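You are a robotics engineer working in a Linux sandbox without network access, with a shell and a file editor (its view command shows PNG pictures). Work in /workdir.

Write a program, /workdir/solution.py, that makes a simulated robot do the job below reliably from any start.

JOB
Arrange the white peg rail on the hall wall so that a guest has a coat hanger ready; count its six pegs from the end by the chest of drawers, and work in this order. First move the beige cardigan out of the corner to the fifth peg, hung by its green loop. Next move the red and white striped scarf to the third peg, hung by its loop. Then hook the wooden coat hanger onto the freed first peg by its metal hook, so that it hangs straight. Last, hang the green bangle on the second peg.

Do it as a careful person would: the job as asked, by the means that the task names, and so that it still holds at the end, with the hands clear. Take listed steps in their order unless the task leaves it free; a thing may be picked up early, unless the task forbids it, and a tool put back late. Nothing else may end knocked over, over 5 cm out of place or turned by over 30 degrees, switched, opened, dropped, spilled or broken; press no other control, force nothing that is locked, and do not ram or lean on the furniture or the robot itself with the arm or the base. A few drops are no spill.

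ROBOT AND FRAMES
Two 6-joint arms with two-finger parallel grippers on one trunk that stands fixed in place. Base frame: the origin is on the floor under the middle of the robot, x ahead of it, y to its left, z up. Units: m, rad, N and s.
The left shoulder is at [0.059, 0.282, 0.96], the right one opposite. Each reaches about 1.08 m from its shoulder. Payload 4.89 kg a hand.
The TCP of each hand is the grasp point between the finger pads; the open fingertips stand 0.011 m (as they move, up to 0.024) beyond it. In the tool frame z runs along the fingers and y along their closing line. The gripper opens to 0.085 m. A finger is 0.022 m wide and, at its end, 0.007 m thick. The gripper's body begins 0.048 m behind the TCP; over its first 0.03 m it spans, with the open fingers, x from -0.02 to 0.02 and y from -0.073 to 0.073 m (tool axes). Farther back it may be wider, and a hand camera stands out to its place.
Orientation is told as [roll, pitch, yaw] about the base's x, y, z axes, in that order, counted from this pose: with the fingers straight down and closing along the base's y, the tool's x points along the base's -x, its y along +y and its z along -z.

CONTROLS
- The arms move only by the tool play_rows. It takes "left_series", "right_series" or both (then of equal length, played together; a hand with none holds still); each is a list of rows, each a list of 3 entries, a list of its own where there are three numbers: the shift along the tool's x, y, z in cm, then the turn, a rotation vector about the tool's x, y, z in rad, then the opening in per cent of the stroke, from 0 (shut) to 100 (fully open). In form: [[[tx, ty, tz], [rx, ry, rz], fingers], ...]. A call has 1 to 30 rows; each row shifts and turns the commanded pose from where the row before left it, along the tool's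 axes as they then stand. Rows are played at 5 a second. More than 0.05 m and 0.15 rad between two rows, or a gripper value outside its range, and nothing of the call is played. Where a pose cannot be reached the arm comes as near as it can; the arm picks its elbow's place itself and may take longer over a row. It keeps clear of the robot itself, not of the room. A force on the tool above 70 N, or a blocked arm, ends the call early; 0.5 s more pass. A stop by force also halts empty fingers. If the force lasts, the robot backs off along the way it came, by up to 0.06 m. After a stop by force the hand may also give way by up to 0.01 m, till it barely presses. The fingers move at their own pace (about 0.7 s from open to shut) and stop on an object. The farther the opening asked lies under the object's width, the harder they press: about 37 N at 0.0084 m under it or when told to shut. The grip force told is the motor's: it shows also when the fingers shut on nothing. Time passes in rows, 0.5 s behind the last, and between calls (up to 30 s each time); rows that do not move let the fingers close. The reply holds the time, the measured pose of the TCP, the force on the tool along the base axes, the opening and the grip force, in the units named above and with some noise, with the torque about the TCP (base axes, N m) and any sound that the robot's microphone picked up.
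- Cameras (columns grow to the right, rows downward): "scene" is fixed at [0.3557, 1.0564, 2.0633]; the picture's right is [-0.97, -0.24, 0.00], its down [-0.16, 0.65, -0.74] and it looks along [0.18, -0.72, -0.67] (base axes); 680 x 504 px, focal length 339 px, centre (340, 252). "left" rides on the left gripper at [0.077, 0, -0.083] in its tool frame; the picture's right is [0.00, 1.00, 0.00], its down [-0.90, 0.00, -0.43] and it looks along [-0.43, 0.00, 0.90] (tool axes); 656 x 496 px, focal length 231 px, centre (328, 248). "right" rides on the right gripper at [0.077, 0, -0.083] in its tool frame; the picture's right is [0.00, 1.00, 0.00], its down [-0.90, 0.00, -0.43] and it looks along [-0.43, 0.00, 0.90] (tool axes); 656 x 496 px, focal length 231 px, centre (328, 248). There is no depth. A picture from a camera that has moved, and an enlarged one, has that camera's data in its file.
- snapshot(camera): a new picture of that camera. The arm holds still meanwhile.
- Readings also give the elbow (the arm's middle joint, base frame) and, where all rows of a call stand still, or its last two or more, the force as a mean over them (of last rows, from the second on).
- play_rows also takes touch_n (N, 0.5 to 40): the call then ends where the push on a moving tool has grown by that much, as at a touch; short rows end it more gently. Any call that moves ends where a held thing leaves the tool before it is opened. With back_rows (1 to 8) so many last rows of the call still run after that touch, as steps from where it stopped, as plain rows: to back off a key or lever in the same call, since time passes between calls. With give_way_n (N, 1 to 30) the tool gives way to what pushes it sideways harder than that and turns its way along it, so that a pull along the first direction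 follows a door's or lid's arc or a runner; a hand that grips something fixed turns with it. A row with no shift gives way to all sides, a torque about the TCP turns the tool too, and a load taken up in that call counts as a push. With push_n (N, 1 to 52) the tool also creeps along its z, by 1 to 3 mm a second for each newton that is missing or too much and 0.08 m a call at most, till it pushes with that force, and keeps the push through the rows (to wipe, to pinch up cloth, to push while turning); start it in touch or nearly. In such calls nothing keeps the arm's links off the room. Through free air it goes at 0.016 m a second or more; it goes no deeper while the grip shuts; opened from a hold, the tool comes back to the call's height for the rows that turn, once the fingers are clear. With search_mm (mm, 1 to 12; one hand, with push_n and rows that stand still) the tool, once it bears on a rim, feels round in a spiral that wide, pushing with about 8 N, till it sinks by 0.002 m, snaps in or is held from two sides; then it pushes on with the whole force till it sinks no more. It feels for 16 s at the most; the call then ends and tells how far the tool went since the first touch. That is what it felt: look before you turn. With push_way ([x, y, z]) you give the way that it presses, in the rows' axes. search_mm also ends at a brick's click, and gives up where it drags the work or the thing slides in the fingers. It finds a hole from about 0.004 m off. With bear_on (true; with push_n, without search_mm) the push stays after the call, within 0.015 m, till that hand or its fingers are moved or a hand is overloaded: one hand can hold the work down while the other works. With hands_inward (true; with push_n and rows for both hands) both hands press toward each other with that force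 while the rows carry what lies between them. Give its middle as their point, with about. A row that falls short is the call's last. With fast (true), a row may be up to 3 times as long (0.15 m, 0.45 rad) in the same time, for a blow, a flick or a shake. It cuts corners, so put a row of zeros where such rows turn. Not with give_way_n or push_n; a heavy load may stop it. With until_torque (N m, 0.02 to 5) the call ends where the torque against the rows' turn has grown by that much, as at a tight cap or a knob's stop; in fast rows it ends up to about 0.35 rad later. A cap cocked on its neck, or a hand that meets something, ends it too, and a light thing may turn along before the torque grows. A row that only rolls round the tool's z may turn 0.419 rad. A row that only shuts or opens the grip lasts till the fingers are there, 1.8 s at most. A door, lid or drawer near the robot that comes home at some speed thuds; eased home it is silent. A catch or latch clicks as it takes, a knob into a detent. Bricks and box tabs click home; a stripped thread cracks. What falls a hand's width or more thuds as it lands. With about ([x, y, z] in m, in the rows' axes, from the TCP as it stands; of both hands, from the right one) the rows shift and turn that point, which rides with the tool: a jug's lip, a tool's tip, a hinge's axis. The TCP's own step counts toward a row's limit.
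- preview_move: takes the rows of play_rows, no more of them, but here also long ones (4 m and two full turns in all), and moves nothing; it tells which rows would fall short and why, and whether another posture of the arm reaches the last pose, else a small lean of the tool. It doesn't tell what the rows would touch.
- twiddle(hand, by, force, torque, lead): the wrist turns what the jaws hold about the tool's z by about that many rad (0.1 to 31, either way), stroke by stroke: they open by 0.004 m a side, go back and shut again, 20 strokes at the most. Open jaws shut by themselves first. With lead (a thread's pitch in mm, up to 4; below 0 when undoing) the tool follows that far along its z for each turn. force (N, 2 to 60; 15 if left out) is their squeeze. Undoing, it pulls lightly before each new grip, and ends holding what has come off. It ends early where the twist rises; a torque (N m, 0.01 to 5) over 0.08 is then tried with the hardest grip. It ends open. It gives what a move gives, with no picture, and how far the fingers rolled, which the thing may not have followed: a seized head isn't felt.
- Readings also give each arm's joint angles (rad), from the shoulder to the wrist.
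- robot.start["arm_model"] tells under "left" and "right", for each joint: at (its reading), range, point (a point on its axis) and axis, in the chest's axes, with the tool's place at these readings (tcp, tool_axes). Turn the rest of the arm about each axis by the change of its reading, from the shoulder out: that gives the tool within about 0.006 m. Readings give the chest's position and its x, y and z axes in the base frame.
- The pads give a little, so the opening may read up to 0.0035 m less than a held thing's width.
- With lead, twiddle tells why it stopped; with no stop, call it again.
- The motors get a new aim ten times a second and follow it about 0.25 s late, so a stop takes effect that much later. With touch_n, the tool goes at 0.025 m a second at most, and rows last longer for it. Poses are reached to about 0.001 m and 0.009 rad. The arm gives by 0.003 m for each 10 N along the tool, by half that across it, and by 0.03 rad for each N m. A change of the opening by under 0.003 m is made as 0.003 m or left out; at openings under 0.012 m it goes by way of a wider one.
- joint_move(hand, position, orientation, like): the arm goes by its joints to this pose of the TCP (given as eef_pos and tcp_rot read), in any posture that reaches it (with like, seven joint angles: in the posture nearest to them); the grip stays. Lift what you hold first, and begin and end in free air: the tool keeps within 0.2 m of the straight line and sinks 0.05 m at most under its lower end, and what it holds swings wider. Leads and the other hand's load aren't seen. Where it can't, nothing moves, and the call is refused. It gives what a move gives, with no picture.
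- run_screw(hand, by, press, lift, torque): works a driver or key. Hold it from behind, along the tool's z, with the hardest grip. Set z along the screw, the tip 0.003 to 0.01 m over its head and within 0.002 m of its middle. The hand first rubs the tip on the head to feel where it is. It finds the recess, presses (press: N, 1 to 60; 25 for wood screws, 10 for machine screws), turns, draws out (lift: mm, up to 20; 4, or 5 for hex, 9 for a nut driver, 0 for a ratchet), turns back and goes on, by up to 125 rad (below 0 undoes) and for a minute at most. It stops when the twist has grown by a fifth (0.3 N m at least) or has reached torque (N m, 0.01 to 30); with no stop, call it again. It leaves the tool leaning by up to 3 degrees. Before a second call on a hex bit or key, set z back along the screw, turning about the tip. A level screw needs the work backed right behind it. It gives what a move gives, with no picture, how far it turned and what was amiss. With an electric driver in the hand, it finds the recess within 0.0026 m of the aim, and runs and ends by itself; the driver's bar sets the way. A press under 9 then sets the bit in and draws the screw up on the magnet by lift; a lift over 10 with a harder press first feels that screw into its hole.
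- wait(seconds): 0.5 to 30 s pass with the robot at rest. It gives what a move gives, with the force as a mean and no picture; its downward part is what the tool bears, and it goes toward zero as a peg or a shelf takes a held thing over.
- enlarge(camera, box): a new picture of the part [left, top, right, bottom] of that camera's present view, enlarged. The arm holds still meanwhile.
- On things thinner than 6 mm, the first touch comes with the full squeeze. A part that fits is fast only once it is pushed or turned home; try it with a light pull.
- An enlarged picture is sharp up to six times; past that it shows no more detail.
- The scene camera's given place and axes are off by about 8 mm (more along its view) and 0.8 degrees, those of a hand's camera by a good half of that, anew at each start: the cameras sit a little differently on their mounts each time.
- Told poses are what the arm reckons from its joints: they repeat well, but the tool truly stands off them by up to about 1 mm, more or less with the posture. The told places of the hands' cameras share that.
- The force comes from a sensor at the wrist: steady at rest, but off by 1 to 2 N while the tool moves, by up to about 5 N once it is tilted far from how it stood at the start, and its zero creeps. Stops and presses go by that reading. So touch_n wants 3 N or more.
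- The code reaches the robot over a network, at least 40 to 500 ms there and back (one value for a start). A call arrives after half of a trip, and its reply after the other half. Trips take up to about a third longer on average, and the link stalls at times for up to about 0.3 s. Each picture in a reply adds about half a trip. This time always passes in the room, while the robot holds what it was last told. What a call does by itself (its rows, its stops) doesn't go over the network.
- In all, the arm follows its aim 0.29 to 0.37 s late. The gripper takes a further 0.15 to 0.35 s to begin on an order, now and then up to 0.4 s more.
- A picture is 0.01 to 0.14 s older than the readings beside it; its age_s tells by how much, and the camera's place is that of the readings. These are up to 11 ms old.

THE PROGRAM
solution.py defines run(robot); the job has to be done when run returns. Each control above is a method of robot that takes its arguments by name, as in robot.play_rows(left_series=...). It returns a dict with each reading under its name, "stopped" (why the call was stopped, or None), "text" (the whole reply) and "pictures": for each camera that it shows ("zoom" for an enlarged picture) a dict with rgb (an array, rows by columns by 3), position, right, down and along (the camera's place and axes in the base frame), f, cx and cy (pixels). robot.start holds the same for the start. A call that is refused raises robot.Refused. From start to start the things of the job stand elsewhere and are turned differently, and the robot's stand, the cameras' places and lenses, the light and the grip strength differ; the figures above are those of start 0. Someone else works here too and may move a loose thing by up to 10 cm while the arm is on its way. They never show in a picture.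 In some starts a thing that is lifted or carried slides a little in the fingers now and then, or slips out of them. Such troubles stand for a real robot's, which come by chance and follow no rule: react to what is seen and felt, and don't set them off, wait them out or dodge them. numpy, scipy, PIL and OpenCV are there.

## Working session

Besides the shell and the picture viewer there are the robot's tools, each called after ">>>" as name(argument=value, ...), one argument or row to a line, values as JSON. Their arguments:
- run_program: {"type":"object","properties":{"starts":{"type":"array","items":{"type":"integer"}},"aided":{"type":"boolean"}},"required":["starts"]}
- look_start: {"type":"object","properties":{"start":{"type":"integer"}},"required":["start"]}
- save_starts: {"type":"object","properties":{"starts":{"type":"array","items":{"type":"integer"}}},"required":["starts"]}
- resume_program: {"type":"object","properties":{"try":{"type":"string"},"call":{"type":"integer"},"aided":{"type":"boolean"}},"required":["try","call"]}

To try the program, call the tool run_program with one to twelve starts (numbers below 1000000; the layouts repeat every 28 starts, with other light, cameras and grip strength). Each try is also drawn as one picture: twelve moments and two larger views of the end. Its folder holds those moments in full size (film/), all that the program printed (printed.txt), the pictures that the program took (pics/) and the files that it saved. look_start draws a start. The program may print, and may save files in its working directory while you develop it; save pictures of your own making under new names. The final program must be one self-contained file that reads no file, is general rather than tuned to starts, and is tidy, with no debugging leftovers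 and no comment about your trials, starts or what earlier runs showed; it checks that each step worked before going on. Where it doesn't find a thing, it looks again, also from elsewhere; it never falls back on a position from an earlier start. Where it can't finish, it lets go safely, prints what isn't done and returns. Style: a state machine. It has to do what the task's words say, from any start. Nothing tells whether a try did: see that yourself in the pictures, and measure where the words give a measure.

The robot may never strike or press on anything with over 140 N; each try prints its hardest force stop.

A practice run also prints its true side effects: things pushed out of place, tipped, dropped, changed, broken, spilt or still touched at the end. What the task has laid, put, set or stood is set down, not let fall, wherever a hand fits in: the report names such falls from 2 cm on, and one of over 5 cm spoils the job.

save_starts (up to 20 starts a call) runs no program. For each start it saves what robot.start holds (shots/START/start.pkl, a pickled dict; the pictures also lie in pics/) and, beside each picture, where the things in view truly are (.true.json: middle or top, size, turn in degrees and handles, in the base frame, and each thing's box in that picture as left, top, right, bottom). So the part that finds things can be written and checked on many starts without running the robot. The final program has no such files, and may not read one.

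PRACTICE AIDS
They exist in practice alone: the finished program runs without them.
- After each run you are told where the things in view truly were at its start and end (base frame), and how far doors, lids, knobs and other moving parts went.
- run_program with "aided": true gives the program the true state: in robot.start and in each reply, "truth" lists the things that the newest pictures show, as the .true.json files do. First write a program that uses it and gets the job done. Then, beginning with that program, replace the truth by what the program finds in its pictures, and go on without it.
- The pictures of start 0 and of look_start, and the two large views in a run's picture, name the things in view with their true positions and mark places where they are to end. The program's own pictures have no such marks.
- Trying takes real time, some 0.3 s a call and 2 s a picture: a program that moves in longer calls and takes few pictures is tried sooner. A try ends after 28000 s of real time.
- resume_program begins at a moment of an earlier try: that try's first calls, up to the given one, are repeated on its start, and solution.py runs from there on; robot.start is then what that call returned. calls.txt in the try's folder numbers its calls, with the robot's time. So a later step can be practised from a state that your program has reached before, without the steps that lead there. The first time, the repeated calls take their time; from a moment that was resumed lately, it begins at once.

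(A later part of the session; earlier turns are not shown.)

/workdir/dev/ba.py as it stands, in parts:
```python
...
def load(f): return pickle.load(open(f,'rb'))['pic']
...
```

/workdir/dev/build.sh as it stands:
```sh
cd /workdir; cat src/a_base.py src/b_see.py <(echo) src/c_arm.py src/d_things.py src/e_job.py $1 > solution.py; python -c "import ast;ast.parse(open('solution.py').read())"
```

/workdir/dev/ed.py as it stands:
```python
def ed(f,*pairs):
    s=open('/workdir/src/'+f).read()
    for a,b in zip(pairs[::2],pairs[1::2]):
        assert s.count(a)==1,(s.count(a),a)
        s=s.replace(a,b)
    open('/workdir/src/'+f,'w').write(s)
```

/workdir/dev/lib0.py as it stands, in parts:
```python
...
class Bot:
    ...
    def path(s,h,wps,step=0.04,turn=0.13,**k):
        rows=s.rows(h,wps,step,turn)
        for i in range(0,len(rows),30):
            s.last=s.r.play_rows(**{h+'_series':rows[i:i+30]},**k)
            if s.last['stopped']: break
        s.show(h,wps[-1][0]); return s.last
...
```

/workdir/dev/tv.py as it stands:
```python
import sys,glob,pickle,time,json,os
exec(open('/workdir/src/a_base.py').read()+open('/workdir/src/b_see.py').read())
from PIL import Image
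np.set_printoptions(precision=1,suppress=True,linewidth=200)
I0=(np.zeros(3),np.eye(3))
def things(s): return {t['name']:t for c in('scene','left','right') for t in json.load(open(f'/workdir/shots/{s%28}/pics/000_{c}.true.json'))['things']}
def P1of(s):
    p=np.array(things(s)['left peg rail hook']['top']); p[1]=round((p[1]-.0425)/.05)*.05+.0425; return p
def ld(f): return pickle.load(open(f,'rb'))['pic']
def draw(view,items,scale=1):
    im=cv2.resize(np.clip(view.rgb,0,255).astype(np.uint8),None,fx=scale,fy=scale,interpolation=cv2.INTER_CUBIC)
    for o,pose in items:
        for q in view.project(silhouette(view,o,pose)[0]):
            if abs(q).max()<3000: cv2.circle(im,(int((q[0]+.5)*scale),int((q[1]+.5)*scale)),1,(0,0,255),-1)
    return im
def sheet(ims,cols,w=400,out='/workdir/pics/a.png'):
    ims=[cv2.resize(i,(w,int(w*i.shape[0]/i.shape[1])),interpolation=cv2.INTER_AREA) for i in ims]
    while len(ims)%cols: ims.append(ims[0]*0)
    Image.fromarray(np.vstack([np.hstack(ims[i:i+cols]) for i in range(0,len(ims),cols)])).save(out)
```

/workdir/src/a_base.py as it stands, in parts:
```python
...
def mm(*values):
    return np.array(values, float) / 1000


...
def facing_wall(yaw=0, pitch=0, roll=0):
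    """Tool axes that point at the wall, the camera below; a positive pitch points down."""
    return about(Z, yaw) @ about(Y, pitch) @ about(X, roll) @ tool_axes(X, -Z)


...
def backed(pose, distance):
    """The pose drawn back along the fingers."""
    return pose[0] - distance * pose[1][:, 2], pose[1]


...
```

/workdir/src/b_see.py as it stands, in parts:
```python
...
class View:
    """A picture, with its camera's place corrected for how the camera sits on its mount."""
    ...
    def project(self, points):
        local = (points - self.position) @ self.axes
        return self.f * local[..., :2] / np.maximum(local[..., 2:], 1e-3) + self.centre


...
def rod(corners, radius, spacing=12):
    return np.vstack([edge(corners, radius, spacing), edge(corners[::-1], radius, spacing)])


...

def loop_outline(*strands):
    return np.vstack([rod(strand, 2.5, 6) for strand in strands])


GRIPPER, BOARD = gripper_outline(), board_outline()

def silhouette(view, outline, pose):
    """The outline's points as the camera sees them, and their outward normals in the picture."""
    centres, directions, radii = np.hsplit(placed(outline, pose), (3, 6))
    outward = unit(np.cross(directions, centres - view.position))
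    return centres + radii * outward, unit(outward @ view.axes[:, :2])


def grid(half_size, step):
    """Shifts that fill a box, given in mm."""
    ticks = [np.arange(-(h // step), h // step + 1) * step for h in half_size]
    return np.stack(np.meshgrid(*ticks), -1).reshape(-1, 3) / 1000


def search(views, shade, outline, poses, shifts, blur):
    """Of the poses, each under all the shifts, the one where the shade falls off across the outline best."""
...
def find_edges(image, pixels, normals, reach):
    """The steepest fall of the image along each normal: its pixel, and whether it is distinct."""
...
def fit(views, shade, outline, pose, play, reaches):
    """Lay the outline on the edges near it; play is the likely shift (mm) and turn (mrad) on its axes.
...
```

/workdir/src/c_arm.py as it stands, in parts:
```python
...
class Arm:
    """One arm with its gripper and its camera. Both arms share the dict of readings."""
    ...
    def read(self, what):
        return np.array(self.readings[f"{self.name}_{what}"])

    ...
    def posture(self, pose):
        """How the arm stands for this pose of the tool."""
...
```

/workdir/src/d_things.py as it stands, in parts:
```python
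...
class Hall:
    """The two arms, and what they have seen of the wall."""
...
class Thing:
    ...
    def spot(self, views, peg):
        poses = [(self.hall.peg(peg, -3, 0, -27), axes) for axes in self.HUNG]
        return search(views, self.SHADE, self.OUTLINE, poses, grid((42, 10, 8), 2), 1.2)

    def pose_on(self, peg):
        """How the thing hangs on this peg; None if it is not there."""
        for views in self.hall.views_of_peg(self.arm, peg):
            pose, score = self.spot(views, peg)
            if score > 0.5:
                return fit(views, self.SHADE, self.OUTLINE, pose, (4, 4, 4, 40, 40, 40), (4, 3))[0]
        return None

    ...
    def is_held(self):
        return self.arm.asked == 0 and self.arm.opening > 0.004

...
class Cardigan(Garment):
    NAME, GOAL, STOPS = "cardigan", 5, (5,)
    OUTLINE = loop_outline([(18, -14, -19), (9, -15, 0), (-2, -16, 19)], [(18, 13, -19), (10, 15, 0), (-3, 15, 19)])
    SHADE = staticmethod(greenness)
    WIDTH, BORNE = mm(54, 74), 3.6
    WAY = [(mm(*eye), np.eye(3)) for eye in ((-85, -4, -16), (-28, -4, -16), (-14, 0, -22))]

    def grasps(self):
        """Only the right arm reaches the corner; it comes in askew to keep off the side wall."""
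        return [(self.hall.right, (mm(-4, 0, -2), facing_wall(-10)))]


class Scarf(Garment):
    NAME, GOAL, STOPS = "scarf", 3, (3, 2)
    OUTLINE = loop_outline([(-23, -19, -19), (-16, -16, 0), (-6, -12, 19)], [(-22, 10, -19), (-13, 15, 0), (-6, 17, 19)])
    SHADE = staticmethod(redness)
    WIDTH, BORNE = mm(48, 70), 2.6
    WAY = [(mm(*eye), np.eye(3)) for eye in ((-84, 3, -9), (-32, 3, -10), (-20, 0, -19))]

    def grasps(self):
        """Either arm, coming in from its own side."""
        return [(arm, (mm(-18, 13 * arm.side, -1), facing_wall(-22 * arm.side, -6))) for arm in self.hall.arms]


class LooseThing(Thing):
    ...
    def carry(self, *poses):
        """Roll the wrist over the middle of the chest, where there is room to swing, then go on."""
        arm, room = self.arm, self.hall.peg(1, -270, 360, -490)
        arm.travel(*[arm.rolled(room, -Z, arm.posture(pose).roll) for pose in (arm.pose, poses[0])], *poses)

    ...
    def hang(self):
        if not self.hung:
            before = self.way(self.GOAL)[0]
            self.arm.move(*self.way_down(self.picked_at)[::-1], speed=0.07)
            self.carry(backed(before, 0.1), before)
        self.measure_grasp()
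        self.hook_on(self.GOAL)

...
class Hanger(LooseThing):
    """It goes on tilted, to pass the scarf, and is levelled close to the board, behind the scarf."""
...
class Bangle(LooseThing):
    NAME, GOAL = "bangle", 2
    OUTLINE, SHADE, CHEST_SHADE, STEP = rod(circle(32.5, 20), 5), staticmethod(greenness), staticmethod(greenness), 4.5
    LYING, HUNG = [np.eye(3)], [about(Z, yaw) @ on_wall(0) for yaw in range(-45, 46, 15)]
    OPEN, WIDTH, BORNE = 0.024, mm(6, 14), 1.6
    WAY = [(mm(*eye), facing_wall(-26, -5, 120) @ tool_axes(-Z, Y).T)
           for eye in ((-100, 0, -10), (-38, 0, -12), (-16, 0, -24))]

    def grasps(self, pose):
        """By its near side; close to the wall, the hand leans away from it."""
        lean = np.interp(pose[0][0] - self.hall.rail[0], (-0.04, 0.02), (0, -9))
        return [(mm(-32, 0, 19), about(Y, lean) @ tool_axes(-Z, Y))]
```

```bash
cd /workdir; for d in runs/030_*; do echo $d $(cat $d/log.txt); done
```

```text
runs/030_start14 0 11 [ 18 -19 -421 31 -90 104 58]; 7 23 [ 19 -80 -416 30 -90 104 58]; 8 25 [ 19 -49 -421 30 -91 104 58]; 15 36 [ 19 -80 -416 30 -90 104 58]; 16 38 [ 16 -49 -421 30 -90 104 58]; 19 43 [ 20 -15 -422 30 -90 104 57]; 22 48 [ 19 -49 -421 30 -90 105 57]; 23 49 [ 20 -81 -416 30 -91 105 57]; 24 51 [ 18 -48 -421 29 -90 104 57]; 31 61 [ 18 -80 -416 30 -91 104 57]; 32 63 [ 18 -49 -421 30 -90 104 57]; 33 64 [ 17 -18 -423 29 -91 104 57]; 38 72 [ 17 -49 -421 28 -90 106 56]; 39 74 [ 18 -80 -415 28 -90 106 56]; 40 76 [ 16 -49 -421 28 -90 105 56]; 41 77 [ 18 -19 -423 28 -90 106 56]; 46 85 [ 22 -50 -421 28 -90 106 56]; 47 86 [ 22 -79 -416 28 -90 105 56]; 48 88 [ 21 -48 -422 28 -90 106 56];
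runs/030_start2 0 12 [ 14 -19 -421 31 -90 103 59]; 2 16 [ 16 -15 -422 30 -90 104 58]; 6 24 [ 13 -49 -420 30 -90 104 58]; 7 25 [ 16 -80 -416 29 -90 104 58]; 8 27 [ 14 -48 -420 30 -90 104 58]; 11 32 [ 17 -15 -423 30 -90 104 58]; 14 38 [ 14 -49 -420 30 -90 104 58]; 15 39 [ 14 -79 -416 30 -90 104 58]; 16 41 [ 13 -49 -421 29 -90 104 58]; 23 53 [ 15 -80 -416 29 -90 104 57]; 24 55 [ 14 -48 -420 30 -90 104 57]; 25 57 [ 15 -17 -422 30 -90 104 57]; 30 66 [ 16 -48 -420 30 -89 104 57]; 31 68 [ 18 -80 -416 30 -90 104 57]; 32 69 [ 17 -49 -421 29 -90 104 57]; 35 74 [ 16 -16 -423 29 -90 104 57]; 36 77 [ 16 -7 -424 26 -90 105 56]; 38 81 [ 17 -48 -421 27 -89 105 56]; 39 82 [ 16 -80 -417 26 -90 105 56]; 40 84 [ 17 -48 -422 27 -90 105 56]; 41 86 [ 16 -18 -424 27 -90 106 56]; 47 96 [ 21 -80 -417 26 -90 105 56]; 48 98 [ 20 -48 -422 26 -89 106 56]; 49 100 [ 20 -17 -424 27 -89 106 56];
runs/030_start20 0 12 [ 13 -20 -420 32 -90 103 59]; 7 26 [ 16 -79 -415 32 -90 103 58]; 8 28 [ 16 -48 -420 31 -90 104 58]; 9 30 [ 16 -19 -422 31 -90 104 58]; 15 40 [ 16 -80 -416 31 -90 104 58]; 16 42 [ 16 -49 -420 31 -90 104 58]; 17 44 [ 16 -19 -422 31 -90 104 58]; 23 55 [ 16 -80 -415 31 -90 104 58]; 24 57 [ 16 -49 -420 31 -90 104 58]; 31 70 [ 16 -80 -415 31 -90 103 58]; 32 72 [ 15 -48 -420 32 -90 104 58]; 33 73 [ 15 -18 -421 31 -90 104 58]; 39 84 [ 17 -80 -416 31 -90 104 58]; 40 86 [ 17 -49 -420 31 -90 104 58]; 47 98 [ 18 -80 -415 31 -90 104 58]; 48 100 [ 16 -49 -420 31 -90 104 58];
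runs/030_start5 0 11 [ 18 -17 -421 31 -90 104 58]; 6 22 [ 19 -48 -421 29 -90 105 57]; 7 23 [ 20 -79 -415 30 -90 105 57]; 8 25 [ 19 -48 -420 30 -90 105 57]; 9 26 [ 19 -18 -422 30 -90 105 57]; 14 34 [ 19 -49 -420 30 -90 105 57]; 15 35 [ 20 -79 -415 30 -90 105 57]; 16 36 [ 19 -48 -420 30 -90 105 57]; 17 38 [ 19 -17 -423 29 -90 105 57]; 22 45 [ 18 -48 -420 30 -90 105 57]; 23 47 [ 19 -79 -416 29 -90 104 57]; 24 48 [ 17 -48 -420 30 -90 105 57]; 25 50 [ 18 -17 -422 30 -90 105 57]; 30 57 [ 20 -48 -420 30 -90 105 57]; 31 59 [ 19 -79 -415 29 -90 105 57]; 32 60 [ 19 -48 -421 29 -90 105 57]; 39 71 [ 20 -79 -415 30 -90 105 57]; 40 72 [ 20 -48 -420 30 -90 105 57]; 41 74 [ 19 -17 -422 30 -90 105 57]; 47 83 [ 20 -79 -415 30 -90 105 57]; 48 84 [ 19 -48 -421 30 -90 105 57]; 49 86 [ 20 -17 -423 29 -90 105 57];
runs/030_start9 0 11 [ 14 -19 -420 32 -90 103 59]; 7 24 [ 15 -80 -415 32 -91 103 59]; 8 26 [ 13 -49 -420 32 -90 103 59]; 15 37 [ 16 -80 -415 32 -90 103 59]; 16 38 [ 14 -48 -418 33 -90 103 59]; 18 42 [ 13 -20 -420 33 -90 103 59]; 23 50 [ 16 -79 -416 32 -91 103 59]; 24 51 [ 15 -48 -419 32 -90 103 59]; 27 56 [ 13 -18 -421 32 -90 103 59]; 31 62 [ 16 -79 -415 32 -90 103 59]; 32 64 [ 15 -47 -419 32 -90 103 59]; 39 75 [ 16 -80 -415 32 -90 103 59]; 40 77 [ 14 -48 -419 32 -91 103 59]; 47 88 [ 15 -80 -414 33 -91 104 59]; 48 90 [ 14 -49 -419 33 -91 104 59];
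```

```bash
cd /workdir; cat > dev/t4.py <<'E'
exec(open('/workdir/dev/tv.py').read()); exec(open('src/c_arm.py').read())
L,R=Arm(None,'left',{}),Arm(None,'right',{})
for (x,y,a,k,d) in((.896,.0425,R,1,-27),(.846,.0925,R,1,-27),(.846,.1425,L,3,-33),(.796,.0925,R,1,-27)):
    peg=lambda k,*d: np.array([x,y,1.563])-(k-1)*.125*Y+mm(*d)
    for p in(-6,-12): print(x,y,a.name,p,[round(float(a.posture((peg(k,d,13*a.side,-28 if k==1 else -21),facing_wall(-w*a.side,p))).stretch),4) for w in(10,16,22,28,34,40)])
E
python dev/t4.py
```

```text
0.896 0.0425 right -6 [0.8326, 0.8244, 0.8193, 0.8174, 0.8187, 0.8233]
0.896 0.0425 right -12 [0.8325, 0.8241, 0.8189, 0.8172, 0.8188, 0.824]
0.846 0.0925 right -6 [0.8259, 0.8156, 0.8083, 0.8042, 0.8032, 0.8054]
0.846 0.0925 right -12 [0.8258, 0.8151, 0.8076, 0.8035, 0.8027, 0.8053]
0.846 0.1425 left -6 [0.8345, 0.8238, 0.8161, 0.8114, 0.8099, 0.8116]
0.846 0.1425 left -12 [0.8344, 0.8232, 0.8153, 0.8106, 0.8092, 0.8113]
0.796 0.0925 right -6 [0.7948, 0.7838, 0.7756, 0.7705, 0.7685, 0.7698]
0.796 0.0925 right -12 [0.7941, 0.7825, 0.7741, 0.7689, 0.7672, 0.7688]
```

```bash
cd /workdir; ls runs/028_start4/pics | head -24 | tr '\n' ' '; cat runs/028_start4/pics/$(ls runs/028_start4/pics | grep json | sed -n 8p) | tr -d ' \n' | cut -c1-500
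```

```text
000_left.json 000_left.png 000_right.json 000_right.png 000_scene.json 000_scene.png 002_left.json 002_left.png 005_left.json 005_left.png 008_right.json 008_right.png 010_right.json 010_right.png 014_right.json 014_right.png 016_right.json 016_right.png 045_right.json 045_right.png 047_right.json 047_right.png 050_right.json 050_right.png {"position":[0.5513,-0.3085,1.5164],"right":[0.2591,0.9659,-0.0015],"down":[-0.2324,0.0638,0.9705],"along":[0.9375,-0.2511,0.2411],"f":230.9,"cx":328.0,"cy":248.0,"age_s":0.04}
```

```bash
cd /workdir; cat >> dev/tv.py <<'E'
exec(open('/workdir/src/c_arm.py').read()+open('/workdir/src/d_things.py').read())
def runviews(d):
    P1,rail,ml,mr=pickle.load(open(d+'/cal.pkl','rb')); V=[]
    for f in sorted(glob.glob(d+'/pics/*.json'))[3:]:
        if 'true' in f: continue
        P=json.load(open(f)); P['rgb']=np.array(Image.open(f[:-4]+'png').convert('RGB')); v=View(P,ml if 'left' in f else mr); v.name=os.path.basename(f)[:-5]; V.append(v)
    return P1,rail,V
E
cat > dev/t7.py <<'E'
exec(open('/workdir/dev/tv.py').read())
D=[runviews(d) for d in sorted(glob.glob('runs/02[78]_*'))]
ims=[]
for cls,k,idx,E,C in((Cardigan,6,(4,5),mm(-28,0,-27),[(18,-14,-19),(9,-15,0),(-2,-16,19),(-6,-12,32),(-7,0,40),(-6,11,32),(-3,15,19),(10,15,0),(18,13,-19)]),
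                     (Scarf,1,(8,9),mm(-14,0,-27),[(-23,-19,-19),(-16,-16,0),(-6,-12,19),(-3,-7,29),(-2,2,33),(-3,11,29),(-6,17,19),(-13,15,0),(-22,10,-19)])):
    C0=np.array(C,float); C=C0.copy(); VP=[(V[i],(P1-(k-1)*.125*Y+E,np.eye(3))) for P1,_,V in D for i in idx]
    def OL(C,r): 
        rows=[[*(a+(b-a)*t),*(s*(b-a)),r] for a,b in zip(C,C[1:]) for t in(.17,.5,.83) for s in(1,-1)]; return np.array(rows)/1000
    r=2.5
    for reach in(4,3,3,2.5):
        ED=[]
        for v,p in VP:
            pts,n=silhouette(v,OL(C,r),p); ED.append((*find_edges(cls.SHADE(v.rgb),v.project(pts),n,reach),n))
        def res(x):
            O=OL(x[1:].reshape(-1,3),x[0]); return np.concatenate([((v.project(silhouette(v,O,p)[0])-e)*n).sum(1)[ok] for (v,p),(e,ok,n) in zip(VP,ED)]+[.3*(x[1:]-C0.ravel())])
        x=least_squares(res,np.r_[r,C.ravel()],loss='cauchy',f_scale=.7).x; r,C=x[0],x[1:].reshape(-1,3)
    print(cls.NAME,round(r,1),[tuple(float(u) for u in np.round(c*2)/2) for c in C],np.median(abs(res(x))))
    O=rod(C,r,6)
    for j,(P1,rail,V) in enumerate(D):
        W=[V[i] for i in idx]; c=P1-(k-1)*.125*Y
        p,sc=search(W,cls.SHADE,O,[(rail-(k-1)*.125*Y+mm(-3,0,-27),a) for a in cls.HUNG],grid((42,10,8),2),1.2); q,sh=fit(W,cls.SHADE,O,p,(4,4,4,40,40,40),(4,3))
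        print('  ',W[0].name,round(sc,2),(q[0]-c-E)*1000,end='')
        if j in(0,2): ims+=[draw(w,[(O,q)],4)[int(w.project(q[0])[1]*4)-200:,int(w.project(q[0])[0]*4)-160:][:400,:320] for w in W]
    print()
sheet(ims,8,200)
E
python dev/t7.py
```

```text
cardigan 1.9 [(19.0, -14.0, -18.5), (11.5, -15.0, -1.0), (-7.0, -15.5, 23.0), (-2.5, -17.0, 32.5), (-7.5, -1.0, 39.0), (-11.5, 12.0, 32.0), (-4.0, 15.5, 17.5), (10.5, 14.5, 3.0), (18.5, 13.0, -19.0)] 0.46410276697705344
   014_right 0.62 [-0.3 -0.6 -0.1]   014_right 0.81 [-1.3  1.1 -0.2]   014_right 0.83 [0.2 0.3 0.6]   014_right 0.84 [ 1.  -0.3  0.5]   014_right 0.71 [ 1.8 -0.3 -2.1]   014_right 0.81 [0.3 0.3 0. ]   014_right 0.86 [-0.1 -0.2 -0.7]   014_right 0.84 [-0.6 -1.5  1.1]
scarf 2.2 [(-23.0, -18.5, -19.0), (-16.0, -16.5, 0.0), (-6.5, -13.5, 15.0), (-3.5, -6.0, 29.0), (-2.5, 3.5, 30.5), (-7.0, 11.0, 28.5), (-4.5, 16.5, 16.5), (-10.0, 17.0, 4.0), (-22.5, 10.0, -19.0)] 0.3987650687090357
   055_left 0.75 [-1.3  0.8 -0. ]   050_right 0.75 [-0.7 -0.2 -0.5]   052_right 0.74 [-2.  -1.3 -0.1]   052_left 0.74 [-0.4 -0.1 -0.5]   053_left 0.75 [-0.8  0.8  0.2]   049_left 0.75 [-0.4  0.6 -0.4]   050_right 0.75 [-0.3 -0.5 -1. ]   053_left 0.74 [ 0.3 -1.4 -0.8]
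```

View /workdir/pics/a.png

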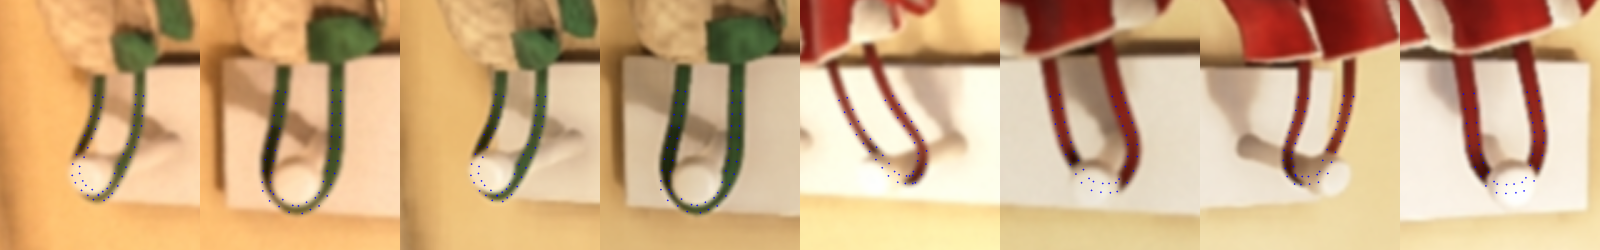

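```bash
cd /workdir; python - <<'E'
exec(open('/workdir/dev/ed.py').read())
ed('b_see.py','''def loop_outline(*strands):
    return np.vstack([rod(strand, 2.5, 6) for strand in strands])


''','')
ed('d_things.py',
"loop_outline([(18, -14, -19), (9, -15, 0), (-2, -16, 19)], [(18, 13, -19), (10, 15, 0), (-3, 15, 19)])",
"""rod([(19, -14, -19), (11.5, -15, -1), (-7, -15.5, 23), (-10, -11, 34), (-8, -1, 39),
                   (-11, 12, 32), (-4, 15.5, 17.5), (10.5, 14.5, 3), (18.5, 13, -19)], 2, 6)""",
"loop_outline([(-23, -19, -19), (-16, -16, 0), (-6, -12, 19)], [(-22, 10, -19), (-13, 15, 0), (-6, 17, 19)])",
"""np.vstack([rod([(-23.5, -18.5, -19), (-16.5, -16.5, 0), (-7, -13.5, 15), (-5.5, -10, 22)], 2.2, 6),
                         rod([(-23, 10, -19), (-10.5, 17, 4), (-5, 16.5, 16.5), (-6, 13.5, 23)], 2.2, 6)])""",
"(mm(-18, 13 * arm.side, -1), facing_wall(-22 * arm.side, -6))","(mm(-14, 13 * arm.side, -2), facing_wall(-25 * arm.side, -6))",
"mm(6, 14), 1.6","mm(2.5, 14), 1.6","self.arm.opening > 0.004","self.arm.opening > 0.002")
E
cat > dev/t8.py <<'E'
exec(open('/workdir/dev/tv.py').read())
class H: peg=Hall.peg; left=None
for d in sorted(glob.glob('runs/02[78]_*')):
    P1,rail,V=runviews(d); h=H(); h.rail=rail; o=''
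    for cls,k,idx,E in((Cardigan,6,(4,5),mm(-28,0,-27)),(Scarf,1,(8,9),mm(-14,0,-27))):
        t=cls(h); W=[V[i] for i in idx]; p,sc=t.spot(W,k); q,sh=fit(W,t.SHADE,t.OUTLINE,p,(4,4,4,40,40,40),(4,3))
        S=[max(t.spot(pr,j)[1] for pr in(V[:2],V[2:4])) for j in range(1,7)]
        o+=f' | {sc:.2f} {(q[0]-P1+(k-1)*.125*Y-E)*1000} absent {t.spot(W,5 if k==6 else 2)[1]:.2f} survey {S.pop(k-1):.2f}/{max(S):.2f}'
    o+=f' hanger absent {Hanger(h).spot(V[10:12],1)[1]:.2f} {Hanger(h).spot(V[8:10],1)[1]:.2f} bangle absent {Bangle(h).spot(V[10:12],2)[1]:.2f}'
    print(d[5:],o)
E
python dev/t8.py
```

```text
027_start0  | 0.68 [ 0.  -0.5 -0.8] absent 0.16 survey 0.66/0.26 | 0.98 [-1.   0.9 -0. ] absent 0.19 survey 0.97/0.24 hanger absent 0.06 0.15 bangle absent 0.31
027_start14  | 0.82 [-1.2  0.9 -0.1] absent 0.16 survey 0.74/0.29 | 0.98 [-0.4 -0.4 -0.6] absent 0.17 survey 0.92/0.18 hanger absent 0.06 0.19 bangle absent 0.29
028_start14  | 0.84 [0.4 0.2 0.5] absent 0.17 survey 0.72/0.28 | 0.98 [-2.2 -1.8 -0.6] absent 0.15 survey 0.92/0.16 hanger absent 0.04 0.17 bangle absent 0.30
028_start2  | 0.87 [ 1.4 -0.5  0.3] absent 0.16 survey 0.75/0.33 | 0.97 [-0.1  0.  -0.7] absent 0.17 survey 0.95/0.26 hanger absent 0.06 0.17 bangle absent 0.27
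028_start20  | 0.72 [ 2.1 -0.2 -2.9] absent 0.16 survey 0.71/0.28 | 0.98 [-0.4  0.8  0.2] absent 0.14 survey 0.95/0.24 hanger absent 0.06 0.14 bangle absent 0.25
028_start3  | 0.83 [ 0.6  0.3 -0.4] absent 0.17 survey 0.80/0.32 | 0.97 [ 0.   0.5 -0.5] absent 0.17 survey 0.98/0.20 hanger absent 0.04 0.15 bangle absent 0.26
028_start4  | 0.88 [ 0.2 -0.3 -0.9] absent 0.16 survey 0.76/0.29 | 0.98 [-0.5 -1.1 -1.5] absent 0.18 survey 0.96/0.17 hanger absent 0.06 0.18 bangle absent 0.29
028_start5  | 0.85 [-0.3 -1.5  0.8] absent 0.15 survey 0.81/0.29 | 0.97 [ 0.4 -1.3 -0.9] absent 0.13 survey 0.96/0.20 hanger absent 0.05 0.17 bangle absent 0.25
```

```bash
cd /workdir; python - <<'E'
exec(open('/workdir/dev/ed.py').read())
ed('d_things.py',"            if score > 0.5:\n","            if score > 0.45:\n",
"self.carry(backed(before, 0.1), before)","self.carry((self.hall.peg(1, -240, 280, -100), before[1]), backed(before, 0.07), before)")
E
bash dev/build.sh dev/log.py
```

```text
(no output)
```

>>> run_program(
  starts=[14,2,35,36,38,39,40,41],
  aided=true,
)

```text
start 14: the program ran to its end; ended at 393 s after 178 calls; force stops 0; side effects: bangle tipped; picture: runs/031_start14/film.png
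truly, at the start (base frame, m): cardigan middle [0.851, -0.61, 1.118], turned 86.0 degrees; fifth peg rail hook top [0.896, -0.457, 1.563], turned -90.0 degrees; scarf middle [0.883, 0.032, 1.116], turned -90.0 degrees; third peg rail hook top [0.896, -0.207, 1.563], turned -90.0 degrees; wooden hanger middle [0.583, 0.406, 0.807], turned 94.0 degrees; left peg rail hook top [0.896, 0.043, 1.563], turned -90.0 degrees; bangle middle [0.785, 0.499, 0.806], turned 46.0 degrees; second peg rail hook top [0.896, -0.082, 1.563], turned -90.0 degrees
truly, at the end (base frame, m): cardigan middle [0.853, -0.483, 1.115], turned 86.0 degrees; fifth peg rail hook top [0.896, -0.457, 1.563], turned -90.0 degrees; scarf middle [0.879, -0.215, 1.115], turned -90.0 degrees; third peg rail hook top [0.896, -0.207, 1.563], turned -90.0 degrees; wooden hanger middle [0.926, 0.042, 1.446], turned -89.0 degrees; left peg rail hook top [0.896, 0.043, 1.563], turned -90.0 degrees; bangle middle [0.892, -0.083, 1.53], turned -81.0 degrees; second peg rail hook top [0.896, -0.082, 1.563], turned -90.0 degrees
HANG bangle: it does not go onto the peg

start 2: the program ran to its end; ended at 363 s after 155 calls; force stops 0; side effects: bangle tipped; picture: runs/031_start2/film.png
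truly, at the start (base frame, m): cardigan middle [0.751, -0.46, 1.118], turned 86.0 degrees; fifth peg rail hook top [0.796, -0.307, 1.563], turned -90.0 degrees; scarf middle [0.783, 0.182, 1.116], turned -90.0 degrees; third peg rail hook top [0.796, -0.057, 1.563], turned -90.0 degrees; wooden hanger middle [0.489, 0.57, 0.807], turned 90.0 degrees; left peg rail hook top [0.796, 0.193, 1.563], turned -90.0 degrees; bangle middle [0.791, 0.561, 0.806], turned 31.0 degrees; second peg rail hook top [0.796, 0.068, 1.563], turned -90.0 degrees
truly, at the end (base frame, m): cardigan middle [0.752, -0.331, 1.113], turned 86.0 degrees; fifth peg rail hook top [0.796, -0.307, 1.563], turned -90.0 degrees; scarf middle [0.78, -0.065, 1.116], turned -89.0 degrees; third peg rail hook top [0.796, -0.057, 1.563], turned -90.0 degrees; wooden hanger middle [0.829, 0.19, 1.446], turned -91.0 degrees; left peg rail hook top [0.796, 0.193, 1.563], turned -90.0 degrees; bangle middle [0.786, 0.068, 1.532], turned 74.0 degrees; second peg rail hook top [0.796, 0.068, 1.563], turned -90.0 degrees
HANG bangle: the left arm did not get through: stopped in row 18 (left hand): the held thing left the tool; the commanded pose is now the measured one

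start 35: the program ran to its end; ended at 316 s after 143 calls; force stops 0; side effects: bangle tipped; picture: runs/031_start35/film.png
truly, at the start (base frame, m): cardigan middle [0.751, -0.46, 1.118], turned 86.0 degrees; fifth peg rail hook top [0.796, -0.307, 1.563], turned -90.0 degrees; scarf middle [0.783, 0.182, 1.116], turned -90.0 degrees; third peg rail hook top [0.796, -0.057, 1.563], turned -90.0 degrees; wooden hanger middle [0.489, 0.57, 0.807], turned 90.0 degrees; left peg rail hook top [0.796, 0.193, 1.563], turned -90.0 degrees; bangle middle [0.724, 0.481, 0.806], turned -119.0 degrees; second peg rail hook top [0.796, 0.068, 1.563], turned -90.0 degrees
truly, at the end (base frame, m): cardigan middle [0.752, -0.333, 1.113], turned 86.0 degrees; fifth peg rail hook top [0.796, -0.307, 1.563], turned -90.0 degrees; scarf middle [0.783, -0.057, 1.117], turned -90.0 degrees; third peg rail hook top [0.796, -0.057, 1.563], turned -90.0 degrees; wooden hanger middle [0.824, 0.192, 1.446], turned -90.0 degrees; left peg rail hook top [0.796, 0.193, 1.563], turned -90.0 degrees; bangle middle [0.787, 0.068, 1.532], turned -119.0 degrees; second peg rail hook top [0.796, 0.068, 1.563], turned -90.0 degrees
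TAKE bangle: the fingers did not get a good grip

start 36: the program ran to its end; ended at 318 s after 139 calls; force stops 0; side effects: none; picture: runs/031_start36/film.png
truly, at the start (base frame, m): cardigan middle [0.751, -0.56, 1.118], turned 86.0 degrees; fifth peg rail hook top [0.796, -0.408, 1.563], turned -90.0 degrees; scarf middle [0.783, 0.082, 1.116], turned -90.0 degrees; third peg rail hook top [0.796, -0.158, 1.563], turned -90.0 degrees; wooden hanger middle [0.475, 0.539, 0.807], turned -77.0 degrees; left peg rail hook top [0.796, 0.092, 1.563], turned -90.0 degrees; bangle middle [0.72, 0.413, 0.806], turned 48.0 degrees; second peg rail hook top [0.796, -0.033, 1.563], turned -90.0 degrees
truly, at the end (base frame, m): cardigan middle [0.753, -0.432, 1.115], turned 86.0 degrees; fifth peg rail hook top [0.796, -0.408, 1.563], turned -90.0 degrees; scarf middle [0.777, -0.164, 1.116], turned -89.0 degrees; third peg rail hook top [0.796, -0.158, 1.563], turned -90.0 degrees; wooden hanger middle [0.824, 0.092, 1.446], turned -90.0 degrees; left peg rail hook top [0.796, 0.092, 1.563], turned -90.0 degrees; bangle middle [0.807, -0.035, 1.529], turned 88.0 degrees; second peg rail hook top [0.796, -0.033, 1.563], turned -90.0 degrees
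truly, parts that move: erase key slides from 0 (shut) to 4 (open) mm: -0 at the start, -0 to -0 on the way, -0 at the end; play key slides from 0 (shut) to 4 (open) mm: -0 at the start, -0 to -0 on the way, -0 at the end; speaker key slides from 0 (shut) to 4 (open) mm: -0 at the start, -0 to -0 on the way, -0 at the end
TAKE bangle: it is no longer where it lay

start 38: the program ran to its end; ended at 275 s after 130 calls; force stops 0; side effects: bangle tipped; picture: runs/031_start38/film.png
truly, at the start (base frame, m): cardigan middle [0.751, -0.46, 1.118], turned 86.0 degrees; fifth peg rail hook top [0.796, -0.307, 1.563], turned -90.0 degrees; scarf middle [0.783, 0.182, 1.116], turned -90.0 degrees; third peg rail hook top [0.796, -0.057, 1.563], turned -90.0 degrees; wooden hanger middle [0.489, 0.57, 0.807], turned 90.0 degrees; left peg rail hook top [0.796, 0.193, 1.563], turned -90.0 degrees; bangle middle [0.676, 0.591, 0.806], turned -25.0 degrees; second peg rail hook top [0.796, 0.068, 1.563], turned -90.0 degrees
truly, at the end (base frame, m): cardigan middle [0.755, -0.335, 1.115], turned 89.0 degrees; fifth peg rail hook top [0.796, -0.307, 1.563], turned -90.0 degrees; scarf middle [0.779, -0.065, 1.116], turned -89.0 degrees; third peg rail hook top [0.796, -0.057, 1.563], turned -90.0 degrees; wooden hanger middle [0.824, 0.192, 1.446], turned -89.0 degrees; left peg rail hook top [0.796, 0.193, 1.563], turned -90.0 degrees; bangle middle [0.785, 0.068, 1.532], turned -116.0 degrees; second peg rail hook top [0.796, 0.068, 1.563], turned -90.0 degrees

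start 39: the program ran to its end; ended at 536 s after 202 calls; force stops 0; side effects: bangle tipped; bangle on the floor; bangle was dropped, not set down; picture: runs/031_start39/film.png
truly, at the start (base frame, m): cardigan middle [0.701, -0.46, 1.118], turned 86.0 degrees; fifth peg rail hook top [0.746, -0.307, 1.563], turned -90.0 degrees; scarf middle [0.733, 0.182, 1.116], turned -90.0 degrees; third peg rail hook top [0.746, -0.057, 1.563], turned -90.0 degrees; wooden hanger middle [0.438, 0.642, 0.807], turned -95.0 degrees; left peg rail hook top [0.746, 0.193, 1.563], turned -90.0 degrees; bangle middle [0.679, 0.678, 0.806], turned 22.0 degrees; second peg rail hook top [0.746, 0.068, 1.563], turned -90.0 degrees
truly, at the end (base frame, m): cardigan middle [0.702, -0.332, 1.112], turned 86.0 degrees; fifth peg rail hook top [0.746, -0.307, 1.563], turned -90.0 degrees; scarf middle [0.725, -0.066, 1.116], turned -89.0 degrees; third peg rail hook top [0.746, -0.057, 1.563], turned -90.0 degrees; wooden hanger middle [0.729, 0.191, 1.452], turned -88.0 degrees; left peg rail hook top [0.746, 0.193, 1.563], turned -90.0 degrees; second peg rail hook top [0.746, 0.068, 1.563], turned -90.0 degrees
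truly, parts that move: erase key slides from 0 (shut) to 4 (open) mm: -0 at the start, -0 to -0 on the way, -0 at the end; play key slides from 0 (shut) to 4 (open) mm: -0 at the start, -0 to -0 on the way, -0 at the end; speaker key slides from 0 (shut) to 4 (open) mm: -0 at the start, -0 to -0 on the way, -0 at the end; phone pound key slides from 0 (shut) to 4 (open) mm: -0 at the start, -0 to -0 on the way, -0 at the end; phone nine key slides from 0 (shut) to 4 (open) mm: -0 at the start, -0 to -0 on the way, -0 at the end; phone six key slides from 0 (shut) to 4 (open) mm: -0 at the start, -0 to -0 on the way, -0 at the end
HANG bangle: the left arm did not get through: out of reach
HANG bangle: the left arm did not get through: stopped in row 12 (left hand): the held thing left the tool; the commanded pose is now the measured one
TAKE bangle: it is no longer where it lay
HANG bangle: the left arm did not get through: out of reach
HANG bangle: the left arm did not get through: out of reach
PUT_BACK bangle: the left arm did not get through: stopped in row 30 (left hand): the held thing left the tool; the commanded pose is now the measured one
TAKE bangle: it is not on the chest of drawers
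Not done: the bangle does not hang on peg 2.

start 40: the program ran to its end; ended at 510 s after 212 calls; force stops 0; side effects: bangle tipped; picture: runs/031_start40/film.png
truly, at the start (base frame, m): cardigan middle [0.801, -0.51, 1.118], turned 86.0 degrees; fifth peg rail hook top [0.846, -0.357, 1.563], turned -90.0 degrees; scarf middle [0.833, 0.132, 1.116], turned -90.0 degrees; third peg rail hook top [0.846, -0.107, 1.563], turned -90.0 degrees; wooden hanger middle [0.648, 0.7, 0.807], turned -87.0 degrees; left peg rail hook top [0.846, 0.143, 1.563], turned -90.0 degrees; bangle middle [0.842, 0.602, 0.806], turned 61.0 degrees; second peg rail hook top [0.846, 0.018, 1.563], turned -90.0 degrees
truly, at the end (base frame, m): cardigan middle [0.803, -0.382, 1.114], turned 86.0 degrees; fifth peg rail hook top [0.846, -0.357, 1.563], turned -90.0 degrees; scarf middle [0.828, -0.107, 1.117], turned -90.0 degrees; third peg rail hook top [0.846, -0.107, 1.563], turned -90.0 degrees; wooden hanger middle [0.879, 0.141, 1.447], turned -87.0 degrees; left peg rail hook top [0.846, 0.143, 1.563], turned -90.0 degrees; bangle middle [0.838, 0.019, 1.532], turned 66.0 degrees; second peg rail hook top [0.846, 0.018, 1.563], turned -90.0 degrees
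truly, parts that move: play key slides from 0 (shut) to 4 (open) mm: -0 at the start, -0 to -0 on the way, -0 at the end; speaker key slides from 0 (shut) to 4 (open) mm: -0 at the start, -0 to -0 on the way, -0 at the end; erase key slides from 0 (shut) to 4 (open) mm: -0 at the start, -0 to -0 on the way, -0 at the end; phone six key slides from 0 (shut) to 4 (open) mm: -0 at the start, -0 to -0 on the way, -0 at the end; phone nine key slides from 0 (shut) to 4 (open) mm: -0 at the start, -0 to -0 on the way, -0 at the end; phone three key slides from 0 (shut) to 4 (open) mm: -0 at the start, -0 to -0 on the way, -0 at the end; phone pound key slides from 0 (shut) to 4 (open) mm: -0 at the start, -0 to -0 on the way, -0 at the end; phone five key slides from 0 (shut) to 4 (open) mm: -0 at the start, -0 to -0 on the way, -0 at the end
HANG coat hanger: the left arm did not get through: stopped in row 4 (left hand): the held thing left the tool; the commanded pose is now the measured one
HANG coat hanger: the left arm did not get through: stopped in row 5 (left hand): the held thing left the tool; the commanded pose is now the measured one
HANG coat hanger: the left arm did not get through: stopped in row 6 (left hand): the held thing left the tool; the commanded pose is now the measured one
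HANG coat hanger: the left arm did not get through: stopped in row 7 (left hand): the held thing left the tool; the commanded pose is now the measured one

start 41: the program ran to its end; ended at 389 s after 133 calls; force stops 0; side effects: none; picture: runs/031_start41/film.png
truly, at the start (base frame, m): cardigan middle [0.701, -0.56, 1.118], turned 86.0 degrees; fifth peg rail hook top [0.746, -0.408, 1.563], turned -90.0 degrees; scarf middle [0.733, 0.082, 1.116], turned -90.0 degrees; third peg rail hook top [0.746, -0.158, 1.563], turned -90.0 degrees; wooden hanger middle [0.439, 0.47, 0.807], turned 90.0 degrees; left peg rail hook top [0.746, 0.092, 1.563], turned -90.0 degrees; bangle middle [0.679, 0.309, 0.806], turned -87.0 degrees; second peg rail hook top [0.746, -0.033, 1.563], turned -90.0 degrees
truly, at the end (base frame, m): cardigan middle [0.707, -0.435, 1.116], turned 92.0 degrees; fifth peg rail hook top [0.746, -0.408, 1.563], turned -90.0 degrees; scarf middle [0.728, -0.16, 1.117], turned -89.0 degrees; third peg rail hook top [0.746, -0.158, 1.563], turned -90.0 degrees; wooden hanger middle [0.724, 0.094, 1.452], turned -70.0 degrees; left peg rail hook top [0.746, 0.092, 1.563], turned -90.0 degrees; bangle middle [0.679, 0.309, 0.806], turned -87.0 degrees; second peg rail hook top [0.746, -0.033, 1.563], turned -90.0 degrees
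truly, parts that move: hall chest top right drawer slides from 0 (shut) to 320 (open) mm: 0 at the start, 0 to 0 on the way, 0 at the end; hall chest middle right drawer slides from 0 (shut) to 320 (open) mm: 0 at the start, 0 to 0 on the way, 0 at the end
HANG coat hanger: the left hand is caught
PUT_BACK coat hanger: the left hand is caught
TAKE coat hanger: it is not on the chest of drawers
TAKE coat hanger: it is not on the chest of drawers
TAKE coat hanger: it is not on the chest of drawers
TAKE coat hanger: it is not on the chest of drawers
TAKE coat hanger: it is not on the chest of drawers
Not done: the coat hanger does not hang on peg 1.
Not done: the bangle does not hang on peg 2.
```

```bash
cd /workdir; python dev/sm.py 031
```

```text
031_start14 R-1,-0,1 .86 (-27,-0,-27) G63.9 STOP@22:feel<hook_on<hang S10/7N .77 (-15,1,-32) .98 (-16,-2,-28) G57.3 S10/4N .99 (-15,2,-29) f.88 p.68 G37.2 m.37 slide[0,-1,-2 -2,-3,-1]e[-0,1,1] S9/4N .71 (35,4,-28 t-0.9 h238) f.97 p.93 G9.6 m.59 slide[5,1,-3 -1,-19,-1]e[-4,2,0] STOP@130:feel<put_back<put_back .22 .22 .21 f.98 p.94 G4.3 m.55 slide[-3,1,-1 -1,3,1]e[-2,-2,-0] S1/3N .79 (-4,-1,-31) .76 (-16,2,-32) .99 (-15,2,-29) .75 (34,2,-28 t-0.6 -89.2])
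031_start2 R-2,1,0 .86 (-27,0,-27) G63.8 S11/6N .78 (-13,3,-34) .98 (-14,0,-28) G58.5 S5/4N .97 (-16,3,-27) f.88 p.61 G37.2 m.25 slide[-2,-1,-5 -0,-4,-1]e[0,1,1] S8/4N .73 (40,2,-29 t-1.9 h249) f.91 p.90 G4.9 STOP@105:move<travel<carry .24 .23 .19 f.95 p.91 G5.3 m.74 slide[-3,2,1 0,3,1]e[-3,-2,-0] S5/3N .77 (-18,7,-32) .76 (-13,3,-34) .97 (-16,3,-27) .72 (40,2,-28 t-1.9 -91.3])
031_start35 R-1,-0,1 .83 (-28,-0,-28) G64.4 S12/4N .73 (-14,2,-35) .97 (-16,-1,-27) G58.4 S5/4N .93 (-18,3,-26) f.86 p.59 G37.2 m.43 slide[0,-1,1 -1,-0,-0]e[-0,0,1] S8/3N .84 (31,0,-28 t-0.4 h238) f.69 p.90 G0.0 f.63 p.92 G7.6 m.76 slide[4,-0,-5 -0,1,-1]e[-4,5,2] S3/2N .82 (-19,4,-31) .71 (-13,2,-36) .95 (-17,3,-26) .85 (30,-1,-27 t-0.2 -88.7])
031_start36 R-1,-1,-1 .85 (-27,-1,-29) G64.0 S10/8N .76 (-16,1,-34) .97 (-16,-1,-27) G59.2 S8/4N .97 (-18,3,-28) f.88 p.46 G37.1 m.38 slide[-1,-1,1 -1,0,-1]e[-0,1,3] S6/5N .81 (32,-2,-28 t0.0 h236) f.79 p.11 f.80 p.87 G9.5 m.74 slide[-3,2,-3 -0,4,-0]e[-5,-2,0] S2/5N .83 (10,-3,-33) .75 (-16,1,-34) .97 (-18,3,-28) .82 (30,-2,-28 t0.1 -88.8])
031_start38 R-0,1,-1 .67 (-25,1,-29) G64.8 S9/7N .71 (-15,4,-35) .98 (-13,-0,-28) G58.3 S4/3N .97 (-14,3,-28) f.78 p.54 G37.5 m.39 slide[-1,-1,2 -1,0,-0]e[1,2,1] S7/4N .77 (31,2,-29 t-0.4 h237) f.97 p.92 G6.5 m.74 slide[-2,2,-2 0,4,1]e[-2,-2,-1] S3/2N .78 (-18,6,-32) .67 (-15,4,-34) .97 (-15,3,-28) .77 (29,2,-29 t-0.3 -88.7])
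031_start39 R-1,1,-1 .68 (-26,-0,-29) G63.9 S11/6N .70 (-10,3,-38) .98 (-13,-0,-28) G58.5 S2/3N .98 (-15,4,-28) f.89 p.44 G36.7 m.26 slide[8,1,-1 3,-24,-1]e[-12,6,1] S1/3N .70 (-17,-0,-22 t-0.4 h237) f.98 p.91 G5.6 STOP@105:feel<put_back<put_back .27 .23 .20 f.79 p.91 G5.6 STOP@124:move<hang<hang .25 .23 .21 f.96 p.11 f.95 p.93 G8.3 .26 .23 .24 f.96 p.91 G5.6 STOP@184:move<travel<carry .26 .22 .24 f.45 f.37 f.44
031_start40 R-1,0,-1 .76 (-27,0,-28) G63.9 S9/8N .69 (-15,2,-34) .96 (-14,-1,-28) G58.8 S5/8N .94 (-18,4,-27) f.92 p.54 G37.2 STOP@73:move<travel<carry .07 .04 .06 f.91 p.53 G36.9 STOP@93:move<hang<hang .06 .03 .06 f.93 p.53 G36.9 STOP@113:move<hang<hang .06 .04 .07 f.86 p.51 G37.2 STOP@133:move<hang<hang .06 .04 .06 f.93 p.52 G37.2 m.36 slide[6,-1,2 -2,4,-0]e[-4,-4,1] S5/4N .77 (36,4,-28 t-3.5 h260) f.97 p.92 G7.5 m.53 slide[6,-0,-6 -4,0,-0]e[-4,6,0] S2/3N .78 (-16,7,-32) .71 (-14,2,-34) .94 (-18,4,-27) .76 (36,6,-28 t-3.8 -86.9])
031_start41 R-1,1,-0 .80 (-27,1,-28) G64.0 STOP@22:feel<hook_on<hang S6/6N .67 (-18,4,-32) .97 (-13,0,-28) G58.3 S5/7N .96 (-17,5,-27) f.82 p.59 G37.6 m.32 slide[12,0,2 3,6,0]e[-12,-13,0] STOP@77:feel<thread<hook_on STOP@79:feel<thread<hook_on STOP@81:feel<withdraw<put_back STOP@87:feel<set_down .25 .30 .29 f.48 f.38 f.33 f.46 f.38 f.33 f.47 f.36 f.33 f.47 f.38 f.34 f.47 f.37 f.33
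```

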